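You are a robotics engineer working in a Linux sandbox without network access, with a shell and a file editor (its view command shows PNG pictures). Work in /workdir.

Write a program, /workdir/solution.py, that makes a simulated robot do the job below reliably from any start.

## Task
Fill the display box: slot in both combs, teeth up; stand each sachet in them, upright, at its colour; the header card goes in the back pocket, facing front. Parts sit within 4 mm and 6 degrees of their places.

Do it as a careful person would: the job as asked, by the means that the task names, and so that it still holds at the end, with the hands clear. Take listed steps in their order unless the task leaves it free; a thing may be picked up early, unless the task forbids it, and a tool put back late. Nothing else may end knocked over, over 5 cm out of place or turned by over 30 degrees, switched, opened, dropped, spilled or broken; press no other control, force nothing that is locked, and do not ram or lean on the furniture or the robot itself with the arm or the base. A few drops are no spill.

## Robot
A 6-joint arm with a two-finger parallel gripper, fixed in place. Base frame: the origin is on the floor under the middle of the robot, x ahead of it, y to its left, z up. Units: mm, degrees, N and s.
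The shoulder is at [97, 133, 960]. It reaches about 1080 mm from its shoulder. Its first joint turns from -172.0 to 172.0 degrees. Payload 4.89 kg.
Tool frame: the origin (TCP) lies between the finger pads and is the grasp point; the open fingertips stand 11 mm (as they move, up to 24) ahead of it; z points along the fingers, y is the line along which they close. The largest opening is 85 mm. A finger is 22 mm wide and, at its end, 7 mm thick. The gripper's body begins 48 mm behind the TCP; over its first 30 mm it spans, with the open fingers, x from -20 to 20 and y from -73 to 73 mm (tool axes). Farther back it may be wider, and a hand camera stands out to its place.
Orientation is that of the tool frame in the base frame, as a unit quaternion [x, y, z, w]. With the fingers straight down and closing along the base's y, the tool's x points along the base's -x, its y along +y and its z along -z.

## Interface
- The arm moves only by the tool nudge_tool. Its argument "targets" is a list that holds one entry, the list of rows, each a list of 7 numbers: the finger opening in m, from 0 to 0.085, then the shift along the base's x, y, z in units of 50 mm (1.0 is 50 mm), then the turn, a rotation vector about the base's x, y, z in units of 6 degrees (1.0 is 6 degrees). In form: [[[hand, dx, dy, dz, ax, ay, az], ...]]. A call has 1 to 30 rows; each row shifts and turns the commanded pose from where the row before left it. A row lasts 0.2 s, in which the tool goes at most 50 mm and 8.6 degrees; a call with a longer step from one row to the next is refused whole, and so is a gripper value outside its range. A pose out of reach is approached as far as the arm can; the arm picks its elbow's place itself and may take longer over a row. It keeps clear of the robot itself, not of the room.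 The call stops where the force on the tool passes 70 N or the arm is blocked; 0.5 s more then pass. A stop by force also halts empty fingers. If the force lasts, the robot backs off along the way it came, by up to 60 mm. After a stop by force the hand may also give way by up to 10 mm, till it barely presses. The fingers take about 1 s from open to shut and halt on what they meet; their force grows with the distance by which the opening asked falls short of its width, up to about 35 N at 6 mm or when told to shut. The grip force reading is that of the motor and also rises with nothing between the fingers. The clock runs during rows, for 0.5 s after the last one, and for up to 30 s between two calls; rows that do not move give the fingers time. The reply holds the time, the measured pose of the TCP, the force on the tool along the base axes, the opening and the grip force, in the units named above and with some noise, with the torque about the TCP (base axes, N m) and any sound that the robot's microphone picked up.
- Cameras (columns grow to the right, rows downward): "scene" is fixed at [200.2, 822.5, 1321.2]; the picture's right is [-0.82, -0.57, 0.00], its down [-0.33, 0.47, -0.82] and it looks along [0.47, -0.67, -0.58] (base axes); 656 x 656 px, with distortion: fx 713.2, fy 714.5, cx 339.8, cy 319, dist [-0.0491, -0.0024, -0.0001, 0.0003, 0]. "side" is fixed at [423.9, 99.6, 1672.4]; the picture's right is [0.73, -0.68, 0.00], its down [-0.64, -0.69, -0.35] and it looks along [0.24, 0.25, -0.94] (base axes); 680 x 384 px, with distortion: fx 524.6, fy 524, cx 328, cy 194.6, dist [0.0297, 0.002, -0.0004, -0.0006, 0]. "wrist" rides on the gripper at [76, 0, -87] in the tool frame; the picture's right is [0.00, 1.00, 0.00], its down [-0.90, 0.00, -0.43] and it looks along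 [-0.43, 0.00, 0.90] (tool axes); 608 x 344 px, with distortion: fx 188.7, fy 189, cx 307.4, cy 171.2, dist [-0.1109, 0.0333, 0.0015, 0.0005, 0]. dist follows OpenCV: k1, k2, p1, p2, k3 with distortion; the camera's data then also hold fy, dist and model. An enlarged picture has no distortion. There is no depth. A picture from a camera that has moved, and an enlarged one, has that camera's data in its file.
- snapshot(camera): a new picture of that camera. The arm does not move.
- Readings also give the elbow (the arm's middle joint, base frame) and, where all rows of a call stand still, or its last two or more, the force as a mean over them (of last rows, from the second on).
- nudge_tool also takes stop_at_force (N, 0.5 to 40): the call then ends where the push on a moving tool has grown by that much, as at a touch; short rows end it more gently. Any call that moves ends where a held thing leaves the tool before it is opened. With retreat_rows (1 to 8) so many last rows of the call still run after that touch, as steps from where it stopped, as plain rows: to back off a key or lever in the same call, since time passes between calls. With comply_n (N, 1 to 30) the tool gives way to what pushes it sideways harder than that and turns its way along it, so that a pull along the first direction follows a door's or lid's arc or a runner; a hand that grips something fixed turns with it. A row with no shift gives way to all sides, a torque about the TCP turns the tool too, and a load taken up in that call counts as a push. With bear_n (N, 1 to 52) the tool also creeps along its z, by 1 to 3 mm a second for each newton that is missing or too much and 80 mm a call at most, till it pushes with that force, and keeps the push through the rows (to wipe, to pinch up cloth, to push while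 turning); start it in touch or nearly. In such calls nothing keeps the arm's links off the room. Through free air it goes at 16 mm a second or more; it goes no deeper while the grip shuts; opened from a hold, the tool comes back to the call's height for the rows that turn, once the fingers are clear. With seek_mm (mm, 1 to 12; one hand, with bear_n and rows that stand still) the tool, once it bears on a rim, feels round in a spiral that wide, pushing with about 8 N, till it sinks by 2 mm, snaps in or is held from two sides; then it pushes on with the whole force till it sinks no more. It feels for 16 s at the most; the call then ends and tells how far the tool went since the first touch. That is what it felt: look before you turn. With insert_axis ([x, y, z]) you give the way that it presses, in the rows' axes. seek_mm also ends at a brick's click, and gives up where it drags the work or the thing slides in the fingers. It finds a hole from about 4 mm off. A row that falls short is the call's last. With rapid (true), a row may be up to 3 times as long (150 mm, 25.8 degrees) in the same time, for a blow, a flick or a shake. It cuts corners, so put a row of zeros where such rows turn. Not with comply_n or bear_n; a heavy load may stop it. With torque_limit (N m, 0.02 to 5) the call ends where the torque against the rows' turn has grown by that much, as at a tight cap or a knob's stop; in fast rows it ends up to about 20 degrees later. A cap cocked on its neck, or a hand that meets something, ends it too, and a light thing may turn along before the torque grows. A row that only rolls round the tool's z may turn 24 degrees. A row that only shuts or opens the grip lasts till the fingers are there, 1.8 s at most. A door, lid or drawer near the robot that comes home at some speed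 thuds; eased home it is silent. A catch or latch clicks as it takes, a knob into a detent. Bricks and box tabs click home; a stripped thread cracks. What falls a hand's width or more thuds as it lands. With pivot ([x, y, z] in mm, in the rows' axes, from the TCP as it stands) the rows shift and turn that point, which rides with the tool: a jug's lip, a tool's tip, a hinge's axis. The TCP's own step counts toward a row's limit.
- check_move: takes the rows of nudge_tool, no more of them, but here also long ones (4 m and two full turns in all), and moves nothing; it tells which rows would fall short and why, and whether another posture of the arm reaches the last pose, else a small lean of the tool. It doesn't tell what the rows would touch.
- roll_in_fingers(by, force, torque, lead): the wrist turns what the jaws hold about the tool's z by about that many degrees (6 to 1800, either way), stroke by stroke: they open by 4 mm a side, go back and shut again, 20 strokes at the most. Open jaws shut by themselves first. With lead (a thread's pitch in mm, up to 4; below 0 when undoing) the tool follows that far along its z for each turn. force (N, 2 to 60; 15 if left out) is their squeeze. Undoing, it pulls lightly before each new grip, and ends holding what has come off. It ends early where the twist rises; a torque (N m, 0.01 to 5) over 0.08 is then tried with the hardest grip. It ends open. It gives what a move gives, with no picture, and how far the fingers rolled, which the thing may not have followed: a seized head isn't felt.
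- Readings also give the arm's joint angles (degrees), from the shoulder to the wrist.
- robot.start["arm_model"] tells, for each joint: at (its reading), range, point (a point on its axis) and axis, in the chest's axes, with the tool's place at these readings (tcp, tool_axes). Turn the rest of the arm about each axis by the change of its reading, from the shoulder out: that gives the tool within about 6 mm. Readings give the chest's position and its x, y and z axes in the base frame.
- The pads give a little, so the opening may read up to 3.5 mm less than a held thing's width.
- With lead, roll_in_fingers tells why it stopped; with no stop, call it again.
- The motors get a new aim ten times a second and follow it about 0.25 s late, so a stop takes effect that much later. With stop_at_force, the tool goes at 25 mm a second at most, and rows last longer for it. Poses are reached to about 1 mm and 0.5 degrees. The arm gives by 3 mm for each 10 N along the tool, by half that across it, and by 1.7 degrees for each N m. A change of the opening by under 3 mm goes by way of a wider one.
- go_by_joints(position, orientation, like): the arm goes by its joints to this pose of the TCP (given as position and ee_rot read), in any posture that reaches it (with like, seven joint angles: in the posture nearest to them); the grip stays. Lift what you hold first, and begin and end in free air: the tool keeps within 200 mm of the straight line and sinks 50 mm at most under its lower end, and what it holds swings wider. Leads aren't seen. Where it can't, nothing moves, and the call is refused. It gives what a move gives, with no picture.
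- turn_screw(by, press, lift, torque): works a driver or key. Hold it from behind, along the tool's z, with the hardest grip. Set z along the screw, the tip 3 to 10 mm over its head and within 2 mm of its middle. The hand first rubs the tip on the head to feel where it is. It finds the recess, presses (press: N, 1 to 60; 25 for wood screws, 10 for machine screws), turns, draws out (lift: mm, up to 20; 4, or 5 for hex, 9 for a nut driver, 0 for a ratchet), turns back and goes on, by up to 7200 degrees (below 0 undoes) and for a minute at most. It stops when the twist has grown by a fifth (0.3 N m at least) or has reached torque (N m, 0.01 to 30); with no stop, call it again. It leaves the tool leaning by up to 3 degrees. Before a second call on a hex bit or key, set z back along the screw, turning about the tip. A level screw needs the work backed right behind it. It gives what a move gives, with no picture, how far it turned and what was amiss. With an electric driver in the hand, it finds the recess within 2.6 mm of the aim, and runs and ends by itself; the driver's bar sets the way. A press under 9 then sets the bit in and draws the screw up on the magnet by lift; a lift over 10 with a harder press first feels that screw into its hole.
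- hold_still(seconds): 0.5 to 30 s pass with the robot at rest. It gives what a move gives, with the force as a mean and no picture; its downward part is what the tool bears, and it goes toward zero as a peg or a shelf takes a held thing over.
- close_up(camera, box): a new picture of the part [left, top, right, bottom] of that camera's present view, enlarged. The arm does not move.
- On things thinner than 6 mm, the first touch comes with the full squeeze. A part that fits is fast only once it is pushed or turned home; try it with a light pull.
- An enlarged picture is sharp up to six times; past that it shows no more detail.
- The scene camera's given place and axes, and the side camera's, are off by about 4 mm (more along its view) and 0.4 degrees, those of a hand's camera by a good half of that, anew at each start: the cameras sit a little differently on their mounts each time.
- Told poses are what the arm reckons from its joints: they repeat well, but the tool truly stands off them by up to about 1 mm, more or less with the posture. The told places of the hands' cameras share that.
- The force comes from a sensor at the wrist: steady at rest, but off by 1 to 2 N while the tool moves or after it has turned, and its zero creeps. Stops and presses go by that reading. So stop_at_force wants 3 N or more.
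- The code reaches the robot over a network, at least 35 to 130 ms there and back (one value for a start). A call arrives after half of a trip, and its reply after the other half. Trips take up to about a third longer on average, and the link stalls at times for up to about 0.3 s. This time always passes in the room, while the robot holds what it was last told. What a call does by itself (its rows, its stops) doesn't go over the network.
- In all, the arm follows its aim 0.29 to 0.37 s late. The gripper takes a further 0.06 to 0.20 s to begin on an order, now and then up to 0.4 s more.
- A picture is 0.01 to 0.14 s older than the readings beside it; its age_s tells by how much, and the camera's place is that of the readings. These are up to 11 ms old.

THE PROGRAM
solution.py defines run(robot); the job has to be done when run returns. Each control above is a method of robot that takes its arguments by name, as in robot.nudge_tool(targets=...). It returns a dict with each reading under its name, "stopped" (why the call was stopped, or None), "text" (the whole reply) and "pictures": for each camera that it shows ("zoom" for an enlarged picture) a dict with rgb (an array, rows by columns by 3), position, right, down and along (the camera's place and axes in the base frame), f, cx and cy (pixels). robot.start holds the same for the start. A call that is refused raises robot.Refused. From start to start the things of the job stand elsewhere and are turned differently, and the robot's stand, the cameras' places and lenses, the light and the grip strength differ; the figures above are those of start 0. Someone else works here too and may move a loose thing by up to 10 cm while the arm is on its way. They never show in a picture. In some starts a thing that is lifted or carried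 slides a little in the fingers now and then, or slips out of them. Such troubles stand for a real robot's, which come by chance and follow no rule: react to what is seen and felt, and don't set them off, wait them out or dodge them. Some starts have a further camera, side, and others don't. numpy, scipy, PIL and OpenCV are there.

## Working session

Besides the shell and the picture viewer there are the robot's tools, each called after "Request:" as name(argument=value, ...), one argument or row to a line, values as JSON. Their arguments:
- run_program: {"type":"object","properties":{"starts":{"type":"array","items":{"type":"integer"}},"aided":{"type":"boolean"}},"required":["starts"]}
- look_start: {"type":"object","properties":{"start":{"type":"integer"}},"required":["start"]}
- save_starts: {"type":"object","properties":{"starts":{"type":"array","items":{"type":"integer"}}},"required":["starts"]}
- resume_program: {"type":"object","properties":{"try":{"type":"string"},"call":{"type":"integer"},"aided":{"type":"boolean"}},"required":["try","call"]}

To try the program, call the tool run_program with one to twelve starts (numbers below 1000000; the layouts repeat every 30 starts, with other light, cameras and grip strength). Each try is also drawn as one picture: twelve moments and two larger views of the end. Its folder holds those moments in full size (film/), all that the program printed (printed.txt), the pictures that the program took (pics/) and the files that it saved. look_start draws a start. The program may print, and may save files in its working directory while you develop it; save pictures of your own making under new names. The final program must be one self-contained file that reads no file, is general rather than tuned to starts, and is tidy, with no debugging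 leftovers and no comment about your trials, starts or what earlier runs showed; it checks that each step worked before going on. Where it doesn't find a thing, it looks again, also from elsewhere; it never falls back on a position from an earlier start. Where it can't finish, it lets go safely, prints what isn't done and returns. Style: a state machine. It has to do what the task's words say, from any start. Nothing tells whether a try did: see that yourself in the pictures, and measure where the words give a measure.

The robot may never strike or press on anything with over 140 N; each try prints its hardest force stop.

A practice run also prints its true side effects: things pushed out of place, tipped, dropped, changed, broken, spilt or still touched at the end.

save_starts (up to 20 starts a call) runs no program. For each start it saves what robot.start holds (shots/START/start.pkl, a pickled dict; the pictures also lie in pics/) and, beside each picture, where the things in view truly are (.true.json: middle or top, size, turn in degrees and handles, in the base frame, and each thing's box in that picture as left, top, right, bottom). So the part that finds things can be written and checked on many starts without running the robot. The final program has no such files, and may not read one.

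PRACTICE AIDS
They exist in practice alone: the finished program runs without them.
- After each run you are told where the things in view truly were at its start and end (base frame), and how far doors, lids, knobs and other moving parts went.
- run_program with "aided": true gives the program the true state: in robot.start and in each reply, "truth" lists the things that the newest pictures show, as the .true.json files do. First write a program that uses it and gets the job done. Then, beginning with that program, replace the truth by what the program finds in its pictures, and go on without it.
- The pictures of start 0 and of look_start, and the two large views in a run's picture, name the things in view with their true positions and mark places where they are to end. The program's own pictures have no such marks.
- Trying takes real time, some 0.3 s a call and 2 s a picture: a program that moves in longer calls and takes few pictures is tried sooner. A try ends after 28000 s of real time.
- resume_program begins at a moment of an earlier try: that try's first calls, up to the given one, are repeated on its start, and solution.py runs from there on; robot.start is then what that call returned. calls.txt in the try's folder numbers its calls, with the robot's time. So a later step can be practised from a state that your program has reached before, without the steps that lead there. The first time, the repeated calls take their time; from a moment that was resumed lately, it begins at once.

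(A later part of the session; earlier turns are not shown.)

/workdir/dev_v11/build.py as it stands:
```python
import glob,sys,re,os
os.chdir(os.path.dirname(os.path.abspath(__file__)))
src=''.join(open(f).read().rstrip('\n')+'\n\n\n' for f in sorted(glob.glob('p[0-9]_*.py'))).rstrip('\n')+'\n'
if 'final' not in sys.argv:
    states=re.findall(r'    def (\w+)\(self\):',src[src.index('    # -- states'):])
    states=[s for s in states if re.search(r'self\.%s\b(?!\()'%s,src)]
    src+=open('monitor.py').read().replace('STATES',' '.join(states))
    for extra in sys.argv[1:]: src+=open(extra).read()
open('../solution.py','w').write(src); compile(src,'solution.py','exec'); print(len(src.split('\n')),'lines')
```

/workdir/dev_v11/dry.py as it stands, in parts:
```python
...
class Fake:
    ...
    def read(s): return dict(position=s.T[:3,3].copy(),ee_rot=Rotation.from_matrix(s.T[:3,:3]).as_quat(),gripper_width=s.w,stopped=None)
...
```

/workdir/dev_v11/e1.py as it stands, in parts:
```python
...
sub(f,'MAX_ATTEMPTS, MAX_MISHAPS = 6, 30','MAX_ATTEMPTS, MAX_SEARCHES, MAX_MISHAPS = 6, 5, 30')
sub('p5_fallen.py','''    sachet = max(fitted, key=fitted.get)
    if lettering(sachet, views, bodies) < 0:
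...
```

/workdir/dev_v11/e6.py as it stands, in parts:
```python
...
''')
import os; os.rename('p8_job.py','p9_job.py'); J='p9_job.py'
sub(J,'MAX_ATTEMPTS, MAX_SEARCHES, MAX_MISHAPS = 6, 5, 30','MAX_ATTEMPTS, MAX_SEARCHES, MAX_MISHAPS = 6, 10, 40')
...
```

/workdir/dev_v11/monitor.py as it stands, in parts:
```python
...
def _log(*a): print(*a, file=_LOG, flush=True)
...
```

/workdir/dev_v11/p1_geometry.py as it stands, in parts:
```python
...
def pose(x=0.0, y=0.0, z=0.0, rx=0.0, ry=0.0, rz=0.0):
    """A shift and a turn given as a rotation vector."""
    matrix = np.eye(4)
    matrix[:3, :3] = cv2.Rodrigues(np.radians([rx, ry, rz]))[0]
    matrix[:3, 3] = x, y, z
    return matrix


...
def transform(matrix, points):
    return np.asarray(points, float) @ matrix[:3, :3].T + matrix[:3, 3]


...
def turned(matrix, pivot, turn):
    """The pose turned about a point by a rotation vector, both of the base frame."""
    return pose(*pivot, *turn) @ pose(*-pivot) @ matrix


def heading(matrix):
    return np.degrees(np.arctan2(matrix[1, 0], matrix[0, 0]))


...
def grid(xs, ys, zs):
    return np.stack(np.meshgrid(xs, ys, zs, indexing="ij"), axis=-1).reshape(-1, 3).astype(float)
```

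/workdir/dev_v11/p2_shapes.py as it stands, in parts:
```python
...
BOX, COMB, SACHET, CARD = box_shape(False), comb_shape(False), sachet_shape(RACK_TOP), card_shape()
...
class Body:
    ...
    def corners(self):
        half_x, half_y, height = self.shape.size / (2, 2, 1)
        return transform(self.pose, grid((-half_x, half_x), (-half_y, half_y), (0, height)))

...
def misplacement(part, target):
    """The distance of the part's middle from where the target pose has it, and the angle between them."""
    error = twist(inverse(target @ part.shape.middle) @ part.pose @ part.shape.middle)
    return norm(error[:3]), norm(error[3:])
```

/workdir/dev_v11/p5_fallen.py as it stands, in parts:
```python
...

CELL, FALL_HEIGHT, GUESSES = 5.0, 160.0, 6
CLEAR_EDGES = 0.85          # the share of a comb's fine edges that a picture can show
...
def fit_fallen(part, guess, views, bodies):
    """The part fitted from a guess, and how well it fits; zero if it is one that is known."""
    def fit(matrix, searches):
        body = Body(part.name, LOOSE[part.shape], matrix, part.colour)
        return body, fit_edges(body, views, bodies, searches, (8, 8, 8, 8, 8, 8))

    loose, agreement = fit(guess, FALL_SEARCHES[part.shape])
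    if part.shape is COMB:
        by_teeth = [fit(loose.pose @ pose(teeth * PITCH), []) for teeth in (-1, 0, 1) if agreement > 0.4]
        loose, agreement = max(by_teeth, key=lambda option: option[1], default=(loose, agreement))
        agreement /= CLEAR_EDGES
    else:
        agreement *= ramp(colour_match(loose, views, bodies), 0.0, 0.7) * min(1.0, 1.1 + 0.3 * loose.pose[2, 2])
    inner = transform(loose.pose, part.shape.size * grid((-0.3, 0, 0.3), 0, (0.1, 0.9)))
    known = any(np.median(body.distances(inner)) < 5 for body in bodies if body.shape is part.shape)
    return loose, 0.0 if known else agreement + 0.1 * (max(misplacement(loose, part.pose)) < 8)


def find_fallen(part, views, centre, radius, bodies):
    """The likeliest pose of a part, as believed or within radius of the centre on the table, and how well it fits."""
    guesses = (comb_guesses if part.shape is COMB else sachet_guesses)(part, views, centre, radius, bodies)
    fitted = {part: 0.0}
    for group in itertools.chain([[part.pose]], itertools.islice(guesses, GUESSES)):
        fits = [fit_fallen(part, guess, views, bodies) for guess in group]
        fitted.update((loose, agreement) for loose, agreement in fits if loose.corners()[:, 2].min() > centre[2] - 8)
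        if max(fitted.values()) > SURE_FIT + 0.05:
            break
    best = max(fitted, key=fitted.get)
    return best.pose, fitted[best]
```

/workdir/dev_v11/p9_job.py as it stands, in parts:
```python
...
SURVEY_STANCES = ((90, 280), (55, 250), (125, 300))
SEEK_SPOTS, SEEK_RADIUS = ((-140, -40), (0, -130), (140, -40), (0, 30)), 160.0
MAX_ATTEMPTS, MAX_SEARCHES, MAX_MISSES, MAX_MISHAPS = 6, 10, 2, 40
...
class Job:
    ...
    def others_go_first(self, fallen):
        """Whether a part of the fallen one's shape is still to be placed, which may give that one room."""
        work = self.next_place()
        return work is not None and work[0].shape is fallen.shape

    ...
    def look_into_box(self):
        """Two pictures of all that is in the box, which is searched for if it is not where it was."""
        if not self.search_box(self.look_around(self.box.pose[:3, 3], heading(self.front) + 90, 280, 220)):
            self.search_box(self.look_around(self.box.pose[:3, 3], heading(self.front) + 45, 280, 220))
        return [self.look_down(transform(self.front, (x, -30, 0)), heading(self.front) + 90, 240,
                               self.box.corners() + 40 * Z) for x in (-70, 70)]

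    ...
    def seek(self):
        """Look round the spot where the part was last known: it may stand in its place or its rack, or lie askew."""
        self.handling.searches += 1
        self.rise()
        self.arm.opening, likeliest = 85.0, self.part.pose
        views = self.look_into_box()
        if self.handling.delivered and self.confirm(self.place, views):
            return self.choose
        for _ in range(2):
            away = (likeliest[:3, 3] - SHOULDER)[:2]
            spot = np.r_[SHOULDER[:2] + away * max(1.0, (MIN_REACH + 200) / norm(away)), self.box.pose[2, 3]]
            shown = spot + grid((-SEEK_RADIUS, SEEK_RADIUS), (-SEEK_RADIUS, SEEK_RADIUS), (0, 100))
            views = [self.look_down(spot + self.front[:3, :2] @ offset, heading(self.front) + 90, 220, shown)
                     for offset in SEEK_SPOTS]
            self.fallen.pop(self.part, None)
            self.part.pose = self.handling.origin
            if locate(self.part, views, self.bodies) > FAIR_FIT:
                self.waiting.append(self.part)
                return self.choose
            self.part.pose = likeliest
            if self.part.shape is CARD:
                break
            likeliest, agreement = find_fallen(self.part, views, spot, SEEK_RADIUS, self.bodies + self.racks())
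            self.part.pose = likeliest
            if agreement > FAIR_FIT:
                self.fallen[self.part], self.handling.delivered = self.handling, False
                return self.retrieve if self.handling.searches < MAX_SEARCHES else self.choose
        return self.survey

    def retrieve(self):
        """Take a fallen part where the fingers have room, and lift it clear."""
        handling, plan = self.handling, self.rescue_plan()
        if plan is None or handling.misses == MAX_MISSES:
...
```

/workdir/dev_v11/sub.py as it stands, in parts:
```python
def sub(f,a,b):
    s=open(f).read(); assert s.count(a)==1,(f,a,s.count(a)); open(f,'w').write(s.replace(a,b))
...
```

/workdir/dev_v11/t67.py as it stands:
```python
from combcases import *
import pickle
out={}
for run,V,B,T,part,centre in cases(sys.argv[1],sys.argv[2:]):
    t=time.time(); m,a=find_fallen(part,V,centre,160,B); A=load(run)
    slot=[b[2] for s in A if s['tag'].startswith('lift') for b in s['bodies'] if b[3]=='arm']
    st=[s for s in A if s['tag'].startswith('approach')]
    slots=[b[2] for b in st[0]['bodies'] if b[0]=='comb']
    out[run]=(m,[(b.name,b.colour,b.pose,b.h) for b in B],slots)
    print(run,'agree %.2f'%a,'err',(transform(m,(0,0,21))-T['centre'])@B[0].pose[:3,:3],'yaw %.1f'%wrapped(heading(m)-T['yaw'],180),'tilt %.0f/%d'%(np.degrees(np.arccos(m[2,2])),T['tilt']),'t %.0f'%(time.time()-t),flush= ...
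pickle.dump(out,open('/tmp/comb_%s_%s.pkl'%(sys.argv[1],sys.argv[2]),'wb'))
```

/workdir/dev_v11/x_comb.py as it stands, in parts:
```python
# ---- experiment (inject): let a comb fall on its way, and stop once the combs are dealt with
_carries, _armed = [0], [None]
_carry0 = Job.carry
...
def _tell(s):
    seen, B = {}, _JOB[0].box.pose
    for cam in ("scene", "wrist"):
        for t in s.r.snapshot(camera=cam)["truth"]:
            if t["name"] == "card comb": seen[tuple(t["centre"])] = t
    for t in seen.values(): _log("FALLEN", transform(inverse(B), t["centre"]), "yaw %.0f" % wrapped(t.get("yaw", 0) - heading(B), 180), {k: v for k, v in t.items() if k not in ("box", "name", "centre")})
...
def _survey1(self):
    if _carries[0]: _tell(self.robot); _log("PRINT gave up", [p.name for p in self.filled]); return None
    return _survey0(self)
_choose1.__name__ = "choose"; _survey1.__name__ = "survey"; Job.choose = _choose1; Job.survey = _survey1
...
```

```bash
cd /workdir/dev; cat sub.py; python3 - <<'E'
from sub import *
sub('p5_fallen.py','CELL, FALL_HEIGHT, GUESSES = 5.0, 160.0, 6','CELL, FALL_HEIGHT, GUESSES, SLOT_LEAN = 5.0, 160.0, 6, 5.0')
sub('p5_fallen.py','''    inner = transform(loose.pose, part.shape.size * grid((-0.3, 0, 0.3), 0, (0.1, 0.9)))
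''','''    inner = transform(loose.pose, part.shape.size * grid((-0.3, 0, 0.3), 0, 0.9 if part.shape is COMB else (0.1, 0.9)))
''')
sub('p5_fallen.py','''(max(misplacement(loose, part.pose)) < 8)''','''(max(misplacement(loose, part.pose)) < 12)''')
sub('p5_fallen.py','''    fitted = {part: 0.0}
    for group in itertools.chain([[part.pose]], itertools.islice(guesses, GUESSES)):''','''    fitted, foot = {part: 0.0}, min(part.corners(), key=lambda corner: corner[2])
    believed = [turned(part.pose, foot, lean * np.cross(part.pose[:3, 1], Z)) for lean in (0, -SLOT_LEAN, SLOT_LEAN)]
    for group in itertools.chain([believed], itertools.islice(guesses, GUESSES)):''')
sub('p9_job.py','''        self.arm.opening, likeliest = 85.0, self.part.pose
        views = self.look_into_box()
''','''        self.arm.opening, likeliest = 85.0, self.part.pose
        height = max([SEEK_HEIGHT] + [body.corners()[:, 2].max() - self.box.pose[2, 3] + 100 for body in self.fallen])
        views = self.look_into_box()
''')
sub('p9_job.py','heading(self.front) + 90, 220, shown)','heading(self.front) + 90, height, shown)')
sub('p9_job.py','SEEK_SPOTS, SEEK_RADIUS = ((-140, -40), (0, -130), (140, -40), (0, 30)), 160.0','SEEK_SPOTS, SEEK_RADIUS, SEEK_HEIGHT = ((-140, -40), (0, -130), (140, -40), (0, 30)), 160.0, 220.0')
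sub('p9_job.py','''                return self.retrieve if self.handling.searches < MAX_SEARCHES else self.choose
        return self.survey
''','''                return self.retrieve if self.handling.searches < MAX_SEARCHES else self.choose
        if self.part.shape is COMB and self.others_go_first(self.part):     # it may lie against the other comb
            self.fallen[self.part], self.part.pose = self.handling, self.handling.origin
            return self.choose
        return self.survey
''')
E
python3 - <<'E'
s=open('/workdir/dev/x_comb.py').read()
s=s.replace('''    if _carries[0]: _tell(self.robot); _log("PRINT gave up", [p.name for p in self.filled]); return None
''','''    _surveys[0] += _carries[0] > 0
    if _surveys[0] > 3: _tell(self.robot); _log("PRINT gave up", [p.name for p in self.filled]); return None
''').replace("_carries, _armed = [0], [None]","_carries, _armed, _surveys = [0], [None], [0]")
open('/workdir/dev/x_comb.py','w').write(s)
E
python3 build.py x_comb.py; python3 t67.py 041 2>&1 | tail -14
```

```text
def sub(f,a,b):
    s=open(f).read(); assert s.count(a)==1,(f,a,s.count(a)); open(f,'w').write(s.replace(a,b))
def between(f,a,b,new):
    s=open(f).read(); assert s.count(a)==1,(f,a,s.count(a)); i=s.index(a); j=s.index(b,i); open(f,'w').write(s[:i]+new+s[j:])
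2029 lines
041_start4 agree 0.97 err [ 0.82 -0.44  0.27] yaw 0.3 tilt 90/90 t 5
041_start5 agree 0.90 err [-0.39 -0.43  0.25] yaw 0.1 tilt 0/0 t 5
041_start6 agree 0.38 err [0.01 5.42 5.06] yaw 0.1 tilt 114/63 t 14
041_start7 agree 0.89 err [0.37 0.61 0.8 ] yaw 0.3 tilt 0/0 t 5
041_start9 agree 0.88 err [0.88 0.47 1.02] yaw 0.5 tilt 1/0 t 5
041_start10 agree 0.94 err [0.79 0.05 1.18] yaw -0.1 tilt 92/90 t 5
041_start11 agree 1.02 err [-1.19  0.47  0.88] yaw -0.3 tilt 89/90 t 7
041_start12 agree 0.98 err [0.3  0.65 0.52] yaw 0.0 tilt 0/0 t 5
041_start13 agree 0.92 err [ 0.12  0.08 -0.71] yaw -0.1 tilt 0/0 t 5
Traceback (most recent call last):
  File "/workdir/dev/t67.py", line 11, in <module>
    pickle.dump(out,open('/tmp/comb_%s_%s.pkl'%(sys.argv[1],sys.argv[2]),'wb'))
                                                            ~~~~~~~~^^^
IndexError: list index out of range
```

Request:
run_program(
  starts=[0,3,4,5,6,10,14,15],
  aided=true,
)

```text
start 0: the program ran to its end; ended at 229 s after 114 calls; force stops 0; side effects: none; picture: runs/043_start0/film.png
truly, at the start (base frame, mm): display box middle [722.0, 360.0, 748.0], turned -44.0 degrees; card comb middle [620.0, 260.0, 745.0], turned -46.0 degrees; card comb middle [646.0, 286.0, 745.0], turned -46.0 degrees; mint sachet middle [792.0, 175.0, 764.0], turned 46.0 degrees; mint sachet middle [507.0, 503.0, 764.0], turned 31.0 degrees; mint sachet middle [859.0, 110.0, 764.0], turned 46.0 degrees; chamomile sachet middle [539.0, 449.0, 764.0], turned 31.0 degrees; chamomile sachet middle [837.0, 132.0, 764.0], turned 46.0 degrees; chamomile sachet middle [491.0, 529.0, 764.0], turned 31.0 degrees; hibiscus sachet middle [815.0, 153.0, 764.0], turned 46.0 degrees; hibiscus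 sachet middle [523.0, 476.0, 764.0], turned 31.0 degrees; hibiscus sachet middle [555.0, 423.0, 764.0], turned 31.0 degrees; header card middle [599.0, 570.0, 791.0], turned -60.0 degrees; comb rack middle [633.0, 273.0, 728.0], turned 44.0 degrees
truly, at the end (base frame, mm): display box middle [738.0, 379.0, 748.0], turned -44.0 degrees; card comb middle [714.0, 355.0, 745.0], turned 136.0 degrees; card comb middle [756.0, 398.0, 745.0], turned -44.0 degrees; mint sachet middle [792.0, 175.0, 764.0], turned 46.0 degrees; mint sachet middle [507.0, 503.0, 764.0], turned 31.0 degrees; mint sachet middle [859.0, 110.0, 764.0], turned 46.0 degrees; chamomile sachet middle [539.0, 449.0, 764.0], turned 31.0 degrees; chamomile sachet middle [837.0, 132.0, 764.0], turned 46.0 degrees; chamomile sachet middle [491.0, 529.0, 764.0], turned 31.0 degrees; hibiscus sachet middle [815.0, 153.0, 764.0], turned 46.0 degrees; hibiscus sachet middle [523.0, 476.0, 764.0], turned 31.0 degrees; hibiscus sachet middle [555.0, 423.0, 764.0], turned 31.0 degrees; header card middle [599.0, 570.0, 791.0], turned -60.0 degrees; comb rack middle [632.0, 272.0, 728.0], turned 44.0 degrees; sachet rack middle [523.0, 476.0, 734.0], turned -59.0 degrees; sachet rack middle [826.0, 143.0, 734.0], turned -44.0 degrees

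start 3: the program ran to its end; ended at 562 s after 300 calls; force stops 0; side effects: none; picture: runs/043_start3/film.png
truly, at the start (base frame, mm): display box middle [682.0, 446.0, 748.0], turned -39.0 degrees; card comb middle [633.0, 287.0, 745.0], turned -44.0 degrees; card comb middle [659.0, 313.0, 745.0], turned -44.0 degrees; mint sachet middle [769.0, 332.0, 764.0], turned 46.0 degrees; mint sachet middle [454.0, 586.0, 764.0], turned 39.0 degrees; mint sachet middle [835.0, 267.0, 764.0], turned 46.0 degrees; chamomile sachet middle [493.0, 537.0, 764.0], turned 39.0 degrees; chamomile sachet middle [813.0, 288.0, 764.0], turned 46.0 degrees; chamomile sachet middle [435.0, 610.0, 764.0], turned 39.0 degrees; hibiscus sachet middle [791.0, 310.0, 764.0], turned 46.0 degrees; hibiscus sachet middle [474.0, 561.0, 764.0], turned 39.0 degrees; hibiscus sachet middle [513.0, 513.0, 764.0], turned 39.0 degrees; header card middle [565.0, 655.0, 791.0], turned -43.0 degrees; comb rack middle [646.0, 300.0, 728.0], turned 46.0 degrees
truly, at the end (base frame, mm): display box middle [688.0, 444.0, 748.0], turned -40.0 degrees; card comb middle [649.0, 309.0, 738.0], turned -44.0 degrees; card comb middle [705.0, 464.0, 745.0], turned 140.0 degrees; mint sachet middle [769.0, 332.0, 764.0], turned 46.0 degrees; mint sachet middle [454.0, 586.0, 764.0], turned 39.0 degrees; mint sachet middle [835.0, 267.0, 764.0], turned 46.0 degrees; chamomile sachet middle [493.0, 537.0, 764.0], turned 39.0 degrees; chamomile sachet middle [813.0, 288.0, 764.0], turned 46.0 degrees; chamomile sachet middle [435.0, 610.0, 764.0], turned 39.0 degrees; hibiscus sachet middle [791.0, 310.0, 764.0], turned 46.0 degrees; hibiscus sachet middle [474.0, 561.0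, 764.0], turned 39.0 degrees; hibiscus sachet middle [513.0, 513.0, 764.0], turned 39.0 degrees; header card middle [565.0, 655.0, 791.0], turned -43.0 degrees; comb rack middle [652.0, 306.0, 728.0], turned 46.0 degrees; sachet rack middle [802.0, 299.0, 734.0], turned -44.0 degrees; crimping iron cord middle [773.0, 645.0, 729.0]
truly, parts that move: crimping iron jaw turns from 16 (shut) to 0 (open) degrees: 16 at the start, 16 to 16 on the way, 16 at the end

start 4: the program ran to its end; ended at 304 s after 161 calls; force stops 0; side effects: none; picture: runs/043_start4/film.png
truly, at the start (base frame, mm): display box middle [824.0, 370.0, 748.0], turned -44.0 degrees; card comb middle [705.0, 274.0, 745.0], turned -43.0 degrees; card comb middle [729.0, 300.0, 745.0], turned -43.0 degrees; mint sachet middle [898.0, 223.0, 764.0], turned 56.0 degrees; mint sachet middle [557.0, 454.0, 764.0], turned 56.0 degrees; mint sachet middle [976.0, 172.0, 764.0], turned 56.0 degrees; chamomile sachet middle [608.0, 420.0, 764.0], turned 56.0 degrees; chamomile sachet middle [950.0, 189.0, 764.0], turned 56.0 degrees; chamomile sachet middle [531.0, 472.0, 764.0], turned 56.0 degrees; hibiscus sachet middle [924.0, 206.0, 764.0], turned 56.0 degrees; hibiscus sachet middle [583.0, 437.0, 764.0], turned 56.0 degrees; hibiscus sachet middle [634.0, 402.0, 764.0], turned 56.0 degrees; header card middle [653.0, 539.0, 791.0], turned -22.0 degrees
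truly, at the end (base frame, mm): display box middle [823.0, 371.0, 748.0], turned -44.0 degrees; card comb middle [841.0, 389.0, 745.0], turned -44.0 degrees; card comb middle [699.0, 268.0, 827.0], turned 47.0 degrees; mint sachet middle [898.0, 223.0, 764.0], turned 56.0 degrees; mint sachet middle [557.0, 454.0, 764.0], turned 56.0 degrees; mint sachet middle [976.0, 172.0, 764.0], turned 56.0 degrees; chamomile sachet middle [608.0, 420.0, 764.0], turned 56.0 degrees; chamomile sachet middle [950.0, 189.0, 764.0], turned 56.0 degrees; chamomile sachet middle [531.0, 472.0, 764.0], turned 56.0 degrees; hibiscus sachet middle [924.0, 206.0, 764.0], turned 56.0 degrees; hibiscus sachet middle [583.0, 437.0, 764.0], turned 56.0 degrees; hibiscus sachet middle [634.0, 402.0, 764.0], turned 56.0 degrees; header card middle [653.0, 539.0, 791.0], turned -22.0 degrees; sachet rack middle [937.0, 197.0, 734.0], turned -34.0 degrees; ink pad middle [1322.0, 78.0, 918.0], turned -45.0 degrees
truly, parts that move: crimping iron jaw turns from 16 (shut) to 0 (open) degrees: 16 at the start, 16 to 16 on the way, 16 at the end

start 5: the program ran to its end; ended at 180 s after 95 calls; force stops 0; side effects: none; picture: runs/043_start5/film.png
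truly, at the start (base frame, mm): display box middle [870.0, 417.0, 748.0], turned -45.0 degrees; card comb middle [749.0, 333.0, 745.0], turned -40.0 degrees; card comb middle [772.0, 361.0, 745.0], turned -40.0 degrees; mint sachet middle [910.0, 238.0, 764.0], turned 33.0 degrees; mint sachet middle [612.0, 539.0, 764.0], turned 20.0 degrees; mint sachet middle [960.0, 159.0, 764.0], turned 33.0 degrees; chamomile sachet middle [634.0, 481.0, 764.0], turned 20.0 degrees; chamomile sachet middle [944.0, 185.0, 764.0], turned 33.0 degrees; chamomile sachet middle [601.0, 568.0, 764.0], turned 20.0 degrees; hibiscus sachet middle [927.0, 212.0, 764.0], turned 33.0 degrees; hibiscus sachet middle [623.0, 510.0, 764.0], turned 20.0 degrees; hibiscus sachet middle [645.0, 452.0, 764.0], turned 20.0 degrees; header card middle [712.0, 595.0, 791.0], turned -34.0 degrees
truly, at the end (base frame, mm): display box middle [867.0, 420.0, 748.0], turned -45.0 degrees; card comb middle [885.0, 438.0, 745.0], turned -45.0 degrees; card comb middle [844.0, 395.0, 745.0], turned -45.0 degrees; mint sachet middle [910.0, 238.0, 764.0], turned 33.0 degrees; mint sachet middle [612.0, 539.0, 764.0], turned 20.0 degrees; mint sachet middle [960.0, 159.0, 764.0], turned 33.0 degrees; chamomile sachet middle [634.0, 481.0, 764.0], turned 20.0 degrees; chamomile sachet middle [944.0, 185.0, 764.0], turned 33.0 degrees; chamomile sachet middle [601.0, 568.0, 764.0], turned 20.0 degrees; hibiscus sachet middle [927.0, 212.0, 764.0], turned 33.0 degrees; hibiscus sachet middle [623.0, 510.0, 764.0], turned 20.0 degrees; hibiscus sachet middle [645.0, 452.0, 764.0], turned 20.0 degrees; header card middle [712.0, 595.0, 791.0], turned -34.0 degrees; comb rack middle [760.0, 347.0, 728.0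], turned 50.0 degrees; sachet rack middle [935.0, 198.0, 734.0], turned -57.0 degrees; card rack middle [711.0, 594.0, 733.0], turned 56.0 degrees

start 6: the program ran to its end; ended at 279 s after 138 calls; force stops 0; side effects: none; picture: runs/043_start6/film.png
truly, at the start (base frame, mm): display box middle [799.0, 417.0, 748.0], turned -45.0 degrees; card comb middle [722.0, 297.0, 745.0], turned -41.0 degrees; card comb middle [746.0, 324.0, 745.0], turned -41.0 degrees; mint sachet middle [870.0, 247.0, 764.0], turned 40.0 degrees; mint sachet middle [531.0, 488.0, 764.0], turned 50.0 degrees; mint sachet middle [930.0, 175.0, 764.0], turned 40.0 degrees; chamomile sachet middle [578.0, 448.0, 764.0], turned 50.0 degrees; chamomile sachet middle [910.0, 199.0, 764.0], turned 40.0 degrees; chamomile sachet middle [507.0, 508.0, 764.0], turned 50.0 degrees; hibiscus sachet middle [890.0, 223.0, 764.0], turned 40.0 degrees; hibiscus sachet middle [554.0, 468.0, 764.0], turned 50.0 degrees; hibiscus sachet middle [602.0, 428.0, 764.0], turned 50.0 degrees; header card middle [653.0, 557.0, 791.0], turned -36.0 degrees; sachet rack middle [554.0, 468.0, 734.0], turned -40.0 degrees; comb rack middle [734.0, 310.0, 728.0], turned 49.0 degrees
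truly, at the end (base frame, mm): display box middle [799.0, 417.0, 748.0], turned -45.0 degrees; card comb middle [732.0, 310.0, 745.0], turned -41.0 degrees; card comb middle [747.0, 325.0, 747.0], turned -41.0 degrees; mint sachet middle [870.0, 247.0, 764.0], turned 40.0 degrees; mint sachet middle [531.0, 488.0, 764.0], turned 50.0 degrees; mint sachet middle [930.0, 175.0, 764.0], turned 40.0 degrees; chamomile sachet middle [578.0, 448.0, 764.0], turned 50.0 degrees; chamomile sachet middle [910.0, 199.0, 764.0], turned 40.0 degrees; chamomile sachet middle [507.0, 508.0, 764.0], turned 50.0 degrees; hibiscus sachet middle [890.0, 223.0, 764.0], turned 40.0 degrees; hibiscus sachet middle [554.0, 468.0, 764.0], turned 50.0 degrees; hibiscus sachet middle [602.0, 428.0, 764.0], turned 50.0 degrees; header card middle [653.0, 557.0, 791.0], turned -36.0 degrees; comb rack middle [734.0, 310.0, 728.0], turned 49.0 degrees; sachet rack middle [900.0, 211.0, 734.0], turned -50.0 degrees; crimping iron plug middle [1100.0, 385.0, 764.0], turned -135.0 degrees

start 10: the program ran to its end; ended at 140 s after 78 calls; force stops 0; side effects: none; picture: runs/043_start10/film.png
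truly, at the start (base frame, mm): display box middle [694.0, 459.0, 748.0], turned -46.0 degrees; card comb middle [588.0, 328.0, 745.0], turned -42.0 degrees; card comb middle [612.0, 355.0, 745.0], turned -42.0 degrees; mint sachet middle [719.0, 257.0, 764.0], turned 61.0 degrees; mint sachet middle [416.0, 524.0, 764.0], turned 64.0 degrees; mint sachet middle [801.0, 212.0, 764.0], turned 61.0 degrees; chamomile sachet middle [471.0, 497.0, 764.0], turned 64.0 degrees; chamomile sachet middle [773.0, 227.0, 764.0], turned 61.0 degrees; chamomile sachet middle [388.0, 538.0, 764.0], turned 64.0 degrees; hibiscus sachet middle [746.0, 242.0, 764.0], turned 61.0 degrees; hibiscus sachet middle [443.0, 511.0, 764.0], turned 64.0 degrees; hibiscus sachet middle [499.0, 484.0, 764.0], turned 64.0 degrees; header card middle [559.0, 633.0, 791.0], turned -34.0 degrees; comb rack middle [600.0, 342.0, 728.0], turned 48.0 degrees; sachet rack middle [443.0, 511.0, 734.0], turned -26.0 degrees; card rack middle [558.0, 631.0, 733.0], turned 56.0 degrees
truly, at the end (base frame, mm): display box middle [693.0, 461.0, 748.0], turned -46.0 degrees; card comb middle [633.0, 384.0, 722.0], turned -42.0 degrees; card comb middle [711.0, 478.0, 745.0], turned -46.0 degrees; mint sachet middle [719.0, 257.0, 764.0], turned 61.0 degrees; mint sachet middle [416.0, 524.0, 764.0], turned 64.0 degrees; mint sachet middle [801.0, 212.0, 764.0], turned 61.0 degrees; chamomile sachet middle [471.0, 497.0, 764.0], turned 64.0 degrees; chamomile sachet middle [773.0, 227.0, 764.0], turned 61.0 degrees; chamomile sachet middle [388.0, 538.0, 764.0], turned 64.0 degrees; hibiscus sachet middle [746.0, 242.0, 764.0], turned 61.0 degrees; hibiscus sachet middle [443.0, 511.0, 764.0], turned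 64.0 degrees; hibiscus sachet middle [499.0, 484.0, 764.0], turned 64.0 degrees; header card middle [559.0, 633.0, 791.0], turned -34.0 degrees; crimping iron cord middle [772.0, 646.0, 729.0]; comb rack middle [601.0, 342.0, 728.0], turned 48.0 degrees; card rack middle [558.0, 631.0, 733.0], turned 56.0 degrees

start 14: the program ran to its end; ended at 204 s after 103 calls; force stops 0; side effects: none; picture: runs/043_start14/film.png
truly, at the start (base frame, mm): display box middle [729.0, 407.0, 748.0], turned -43.0 degrees; card comb middle [605.0, 299.0, 745.0], turned -52.0 degrees; card comb middle [633.0, 321.0, 745.0], turned -52.0 degrees; mint sachet middle [761.0, 221.0, 764.0], turned 31.0 degrees; mint sachet middle [468.0, 489.0, 764.0], turned 59.0 degrees; mint sachet middle [808.0, 141.0, 764.0], turned 31.0 degrees; chamomile sachet middle [521.0, 457.0, 764.0], turned 59.0 degrees; chamomile sachet middle [792.0, 168.0, 764.0], turned 31.0 degrees; chamomile sachet middle [441.0, 505.0, 764.0], turned 59.0 degrees; hibiscus sachet middle [776.0, 195.0, 764.0], turned 31.0 degrees; hibiscus sachet middle [494.0, 473.0, 764.0], turned 59.0 degrees; hibiscus sachet middle [548.0, 441.0, 764.0], turned 59.0 degrees; header card middle [547.0, 610.0, 791.0], turned -12.0 degrees; sachet rack middle [494.0, 473.0, 734.0], turned -31.0 degrees
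truly, at the end (base frame, mm): display box middle [727.0, 410.0, 748.0], turned -44.0 degrees; card comb middle [745.0, 428.0, 745.0], turned 136.0 degrees; card comb middle [704.0, 385.0, 745.0], turned -43.0 degrees; mint sachet middle [761.0, 221.0, 764.0], turned 31.0 degrees; mint sachet middle [468.0, 489.0, 764.0], turned 59.0 degrees; mint sachet middle [808.0, 141.0, 764.0], turned 31.0 degrees; chamomile sachet middle [521.0, 457.0, 764.0], turned 59.0 degrees; chamomile sachet middle [792.0, 168.0, 764.0], turned 31.0 degrees; chamomile sachet middle [441.0, 505.0, 764.0], turned 59.0 degrees; hibiscus sachet middle [776.0, 195.0, 764.0], turned 31.0 degrees; hibiscus sachet middle [494.0, 473.0, 764.0], turned 59.0 degrees; hibiscus sachet middle [548.0, 441.0, 764.0], turned 59.0 degrees; header card middle [547.0, 610.0, 791.0], turned -12.0 degrees; comb rack middle [620.0, 311.0, 728.0], turned 38.0 degrees; sachet rack middle [784.0, 181.0, 734.0], turned -59.0 degrees; sachet rack middle [494.0, 473.0, 734.0], turned -31.0 degrees

start 15: the program ran to its end; ended at 204 s after 134 calls; force stops 0; side effects: none; picture: runs/043_start15/film.png
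truly, at the start (base frame, mm): display box middle [835.0, 384.0, 748.0], turned -38.0 degrees; card comb middle [727.0, 245.0, 745.0], turned -39.0 degrees; card comb middle [750.0, 273.0, 745.0], turned -39.0 degrees; mint sachet middle [861.0, 171.0, 764.0], turned 48.0 degrees; mint sachet middle [592.0, 491.0, 764.0], turned 75.0 degrees; mint sachet middle [930.0, 109.0, 764.0], turned 48.0 degrees; chamomile sachet middle [652.0, 475.0, 764.0], turned 75.0 degrees; chamomile sachet middle [907.0, 130.0, 764.0], turned 48.0 degrees; chamomile sachet middle [562.0, 499.0, 764.0], turned 75.0 degrees; hibiscus sachet middle [884.0, 150.0, 764.0], turned 48.0 degrees; hibiscus sachet middle [622.0, 483.0, 764.0], turned 75.0 degrees; hibiscus sachet middle [682.0, 467.0, 764.0], turned 75.0 degrees; header card middle [706.0, 582.0, 791.0], turned -53.0 degrees
truly, at the end (base frame, mm): display box middle [832.0, 387.0, 748.0], turned -38.0 degrees; card comb middle [848.0, 407.0, 745.0], turned -38.0 degrees; card comb middle [811.0, 360.0, 745.0], turned -38.0 degrees; mint sachet middle [861.0, 171.0, 764.0], turned 48.0 degrees; mint sachet middle [592.0, 491.0, 764.0], turned 75.0 degrees; mint sachet middle [930.0, 109.0, 764.0], turned 48.0 degrees; chamomile sachet middle [652.0, 475.0, 764.0], turned 75.0 degrees; chamomile sachet middle [907.0, 130.0, 764.0], turned 48.0 degrees; chamomile sachet middle [562.0, 499.0, 764.0], turned 75.0 degrees; hibiscus sachet middle [884.0, 150.0, 764.0], turned 48.0 degrees; hibiscus sachet middle [622.0, 483.0, 764.0], turned 75.0 degrees; hibiscus sachet middle [682.0, 467.0, 764.0], turned 75.0 degrees; header card middle [706.0, 582.0, 791.0], turned -53.0 degrees; comb rack middle [738.0, 259.0, 728.0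], turned 51.0 degrees; sachet rack middle [622.0, 483.0, 734.0], turned -15.0 degrees; sachet rack middle [896.0, 140.0, 734.0], turned -42.0 degrees
```

```bash
cd /workdir; for s in 0 3 4 5 6 10 14 15; do echo "== $s"; grep -E "PRINT|FALLEN|Error" runs/043_start$s/log.txt | sed -e "s/'size': \[207.0, 4.0, 42.0\], //" -e 's/PRINT //' | cut -c1-150 | head -32; done
```

```text
== 0
dropped at row 2 of 5
FALLEN [ -2.  -70.   20.8] yaw 0 {'yaw': -44.0, 'tilt': 0, 'foot_top_z': [720.0, 762.0]}
FALLEN [ 0.1 25.5 24.8] yaw 0 {'yaw': -44.0, 'tilt': 0, 'foot_top_z': [724.0, 766.0]}
carry: the held thing left the tool
found 0.82 [ -1.8 -66.2  21. ] yaw 136 tilt 10 lean 10 z [720. 762.] err [-0.8 -3.2  0.2] yaw -0.2 tilt 0/9.8 cpu 20
rescue None cpu 11
the fingers have no room at the fallen comb
rescue None cpu 13
rescue open 15 at [-0.  0. 52.] tilt 10 direct cpu 11
found 0.89 [ -1.7 -94.   21.5] yaw 136 tilt 0 lean 0 z [721. 763.] err [-1.  -0.2  0.8] yaw -0.1 tilt 0/0.2 cpu 2
rescue open 15 at [-0.  0. 52.] tilt 0 direct cpu 12
FALLEN [ -0.7 -34.   24.6] yaw 0 {'yaw': 136.0, 'tilt': 0, 'foot_top_z': [724.0, 766.0]}
FALLEN [-0.8 26.1 24.6] yaw 0 {'yaw': -44.0, 'tilt': 0, 'foot_top_z': [724.0, 766.0]}
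combs ['back comb', 'front comb']
== 3
dropped at row 2 of 10
FALLEN [  59.1 -136.2   24.4] yaw -5 {'yaw': -44.0, 'tilt': 63, 'foot_top_z': [734.0, 756.0]}
FALLEN [  66.  -116.2   24.4] yaw -5 {'yaw': -44.0, 'tilt': 5, 'foot_top_z': [724.0, 766.0]}
carry: the held thing left the tool
found 0.43 [  59.8 -129.9   28.6] yaw 136 tilt 108 lean 72 z [740. 758.] err [-0.3 -5.5  4.2] yaw -0.3 tilt 63/71.9 cpu 17
found 0.56 [  59.2 -136.5   25.5] yaw 136 tilt 117 lean 63 z [735. 758.] err [-0.3  1.1  1.2] yaw -0.2 tilt 63/62.6 cpu 18
grasp: the fingers met something at the comb
grasp: the fingers met something at the comb
grasp: the comb is not between the fingers
recover: the arm fell short of its aim
the comb slid in the fingers
the comb caught on the way in
the comb caught on the way in
the back comb does not sit right
the back comb does not sit right
found 0.93 [  57.6 -127.8   18. ] yaw 136 tilt 91 lean 89 z [736. 741.] err [-0.9 -0.3  0.6] yaw -0.5 tilt 90/88.8 cpu 4
rescue None cpu 1
the fingers have no room at the fallen comb
rescue None cpu 1
rescue None cpu 1
rescue None cpu 1
the fingers have no room at the fallen comb
found 0.89 [20.7 25.1 46.7] yaw 140 tilt 12 lean 0 z [724. 810.] err [-1.1 -0.6  0.3] yaw 0.2 tilt 13/0.2 cpu 5
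rescue open 22 at [ 0.5  0.  40.1] tilt 3 direct cpu 9
FALLEN [  57.4 -128.5   17.1] yaw -4 {'yaw': -44.0, 'tilt': 90, 'foot_top_z': [736.0, 740.0]}
FALLEN [-0.1 26.  24.1] yaw 0 {'yaw': 140.0, 'tilt': 0, 'foot_top_z': [724.0, 766.0]}
combs ['back comb']
== 4
dropped at row 4 of 5
FALLEN [-0.1 25.9 25.3] yaw 0 {'yaw': -44.0, 'tilt': 0, 'foot_top_z': [724.0, 766.0]}
FALLEN [ -1.5 -18.6  47.3] yaw 0 {'yaw': -44.0, 'tilt': 90, 'foot_top_z': [765.0, 769.0]}
carry: the held thing left the tool
found 0.99 [ -1.7 -18.2  47.1] yaw 136 tilt 90 lean 90 z [765. 769.] err [-0.3 -0.  -0.2] yaw 0.4 tilt 90/89.8 cpu 6
rescue open 50 at [-54.9  26.1  21. ] tilt 35 rack tilt 55 cpu 1
found 0.54 [ -17.6 -160.   107.3] yaw 47 tilt 90 lean 5 z [724. 930.] err [ 0.4  0.5 -0. ] yaw 0.4 tilt 90/4.8 cpu 17
found 0.53 [ -17.6 -159.8  106.9] yaw 48 tilt 90 lean 5 z [723. 930.] err [ 0.2  0.6 -0.4] yaw 1.2 tilt 90/4.8 cpu 18
FALLEN [-0.3 26.1 25.3] yaw 0 {'yaw': -44.0, 'tilt': 0, 'foot_top_z': [724.0, 766.0]}
FALLEN [ -18.2 -159.6  107.3] yaw -89 {'yaw': 47.0, 'tilt': 90, 'foot_top_z': [724.0, 930.0]}
combs ['back comb']
== 5
dropped at row 1 of 7
FALLEN [ -25.  -128.4   36.9] yaw 4 {'yaw': -41.0, 'tilt': 0, 'foot_top_z': [736.0, 778.0]}
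FALLEN [ -29.2 -108.6   24.9] yaw 5 {'yaw': -40.0, 'tilt': 0, 'foot_top_z': [724.0, 766.0]}
carry: the held thing left the tool
found 0.88 [ -24.7 -128.7   37.4] yaw 139 tilt 0 lean 0 z [736. 779.] err [-0.4  0.7  0.4] yaw 0.4 tilt 0/0.0 cpu 7
rescue open 15 at [ 2.6  0.  51.7] tilt 15 direct cpu 10
FALLEN [ 0.4 25.8 24.6] yaw -1 {'yaw': -45.0, 'tilt': 0, 'foot_top_z': [724.0, 766.0]}
FALLEN [  1.3 -33.6  24.6] yaw -1 {'yaw': -45.0, 'tilt': 0, 'foot_top_z': [724.0, 766.0]}
combs ['back comb', 'front comb']
== 6
dropped at row 1 of 7
FALLEN [  28.1 -122.7   24.3] yaw 4 {'yaw': -41.0, 'tilt': 63, 'foot_top_z': [734.0, 757.0]}
FALLEN [  28.1 -101.5   24.3] yaw 4 {'yaw': -41.0, 'tilt': 5, 'foot_top_z': [724.0, 766.0]}
carry: the held thing left the tool
found 0.49 [  28.  -116.5   28.4] yaw 139 tilt 109 lean 71 z [740. 758.] err [-0.5 -5.6  4.2] yaw 0.1 tilt 63/71.0 cpu 15
found 0.54 [  28.5 -123.2   25.7] yaw 139 tilt 117 lean 63 z [735. 758.] err [-0.4  1.2  1.4] yaw 0.1 tilt 63/62.6 cpu 17
grasp: the fingers met something at the comb
grasp: the fingers met something at the comb
grasp: the fingers met something at the comb
grasp: the fingers met something at the comb
FALLEN [  27.8 -122.2   24.2] yaw 4 {'yaw': -41.0, 'tilt': 64, 'foot_top_z': [734.0, 756.0]}
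FALLEN [  27.8 -101.    26.2] yaw 4 {'yaw': -41.0, 'tilt': 6, 'foot_top_z': [726.0, 768.0]}
gave up []
== 10
dropped at row 2 of 6
FALLEN [ 12.8 -96.9   1.4] yaw 4 {'yaw': -42.0, 'tilt': 90, 'foot_top_z': [720.0, 724.0]}
FALLEN [-0.  24.6 24.4] yaw -0 {'yaw': -46.0, 'tilt': 0, 'foot_top_z': [724.0, 766.0]}
carry: the held thing left the tool
found 0.83 [ 13.7 -96.2   2.4] yaw 138 tilt 91 lean 89 z [721. 725.] err [-1.1 -0.3  1. ] yaw 0.3 tilt 90/88.9 cpu 18
rescue None cpu 1
the fingers have no room at the fallen comb
rescue None cpu 1
rescue None cpu 1
rescue None cpu 1
the fingers have no room at the fallen comb
FALLEN [ 12.7 -96.6   1.4] yaw 4 {'yaw': -42.0, 'tilt': 90, 'foot_top_z': [720.0, 724.0]}
FALLEN [-0.1 24.9 24.4] yaw -0 {'yaw': -46.0, 'tilt': 0, 'foot_top_z': [724.0, 766.0]}
combs ['back comb']
== 14
dropped at row 4 of 7
FALLEN [ -3.4 -46.5  45.2] yaw -1 {'yaw': -44.0, 'tilt': 14, 'foot_top_z': [724.0, 807.0]}
FALLEN [ -10.7 -129.    25.2] yaw -9 {'yaw': -52.0, 'tilt': 0, 'foot_top_z': [724.0, 766.0]}
carry: the held thing left the tool
found 0.40 [ -3.3 -55.7  46.6] yaw 135 tilt 38 lean 38 z [745. 788.] err [-0.9  9.4  1.4] yaw -1.3 tilt 14/38.2 cpu 13
found 0.95 [ -4.  -45.7  45.6] yaw 136 tilt 14 lean 8 z [724. 807.] err [ 0.2 -0.6  0.4] yaw -0.4 tilt 14/7.7 cpu 17
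rescue open 22 at [61.  0. 40.] tilt 14 direct cpu 9
FALLEN [ 0.4 24.9 24.9] yaw -0 {'yaw': 136.0, 'tilt': 0, 'foot_top_z': [724.0, 766.0]}
FALLEN [  0.4 -34.5  24.9] yaw 1 {'yaw': -43.0, 'tilt': 0, 'foot_top_z': [724.0, 766.0]}
combs ['back comb', 'front comb']
== 15
dropped at row 0 of 5
FALLEN [ 0.9 25.4 24.5] yaw -0 {'yaw': -38.0, 'tilt': 0, 'foot_top_z': [724.0, 766.0]}
FALLEN [   2.7 -140.2   24.5] yaw -1 {'yaw': -39.0, 'tilt': 0, 'foot_top_z': [724.0, 766.0]}
carry: the held thing left the tool
the comb slid in the fingers
FALLEN [ 1.1 26.  24.6] yaw 0 {'yaw': -38.0, 'tilt': 0, 'foot_top_z': [724.0, 766.0]}
FALLEN [  0.9 -33.8  24.6] yaw 0 {'yaw': -38.0, 'tilt': 0, 'foot_top_z': [724.0, 766.0]}
combs ['back comb', 'front comb']
```

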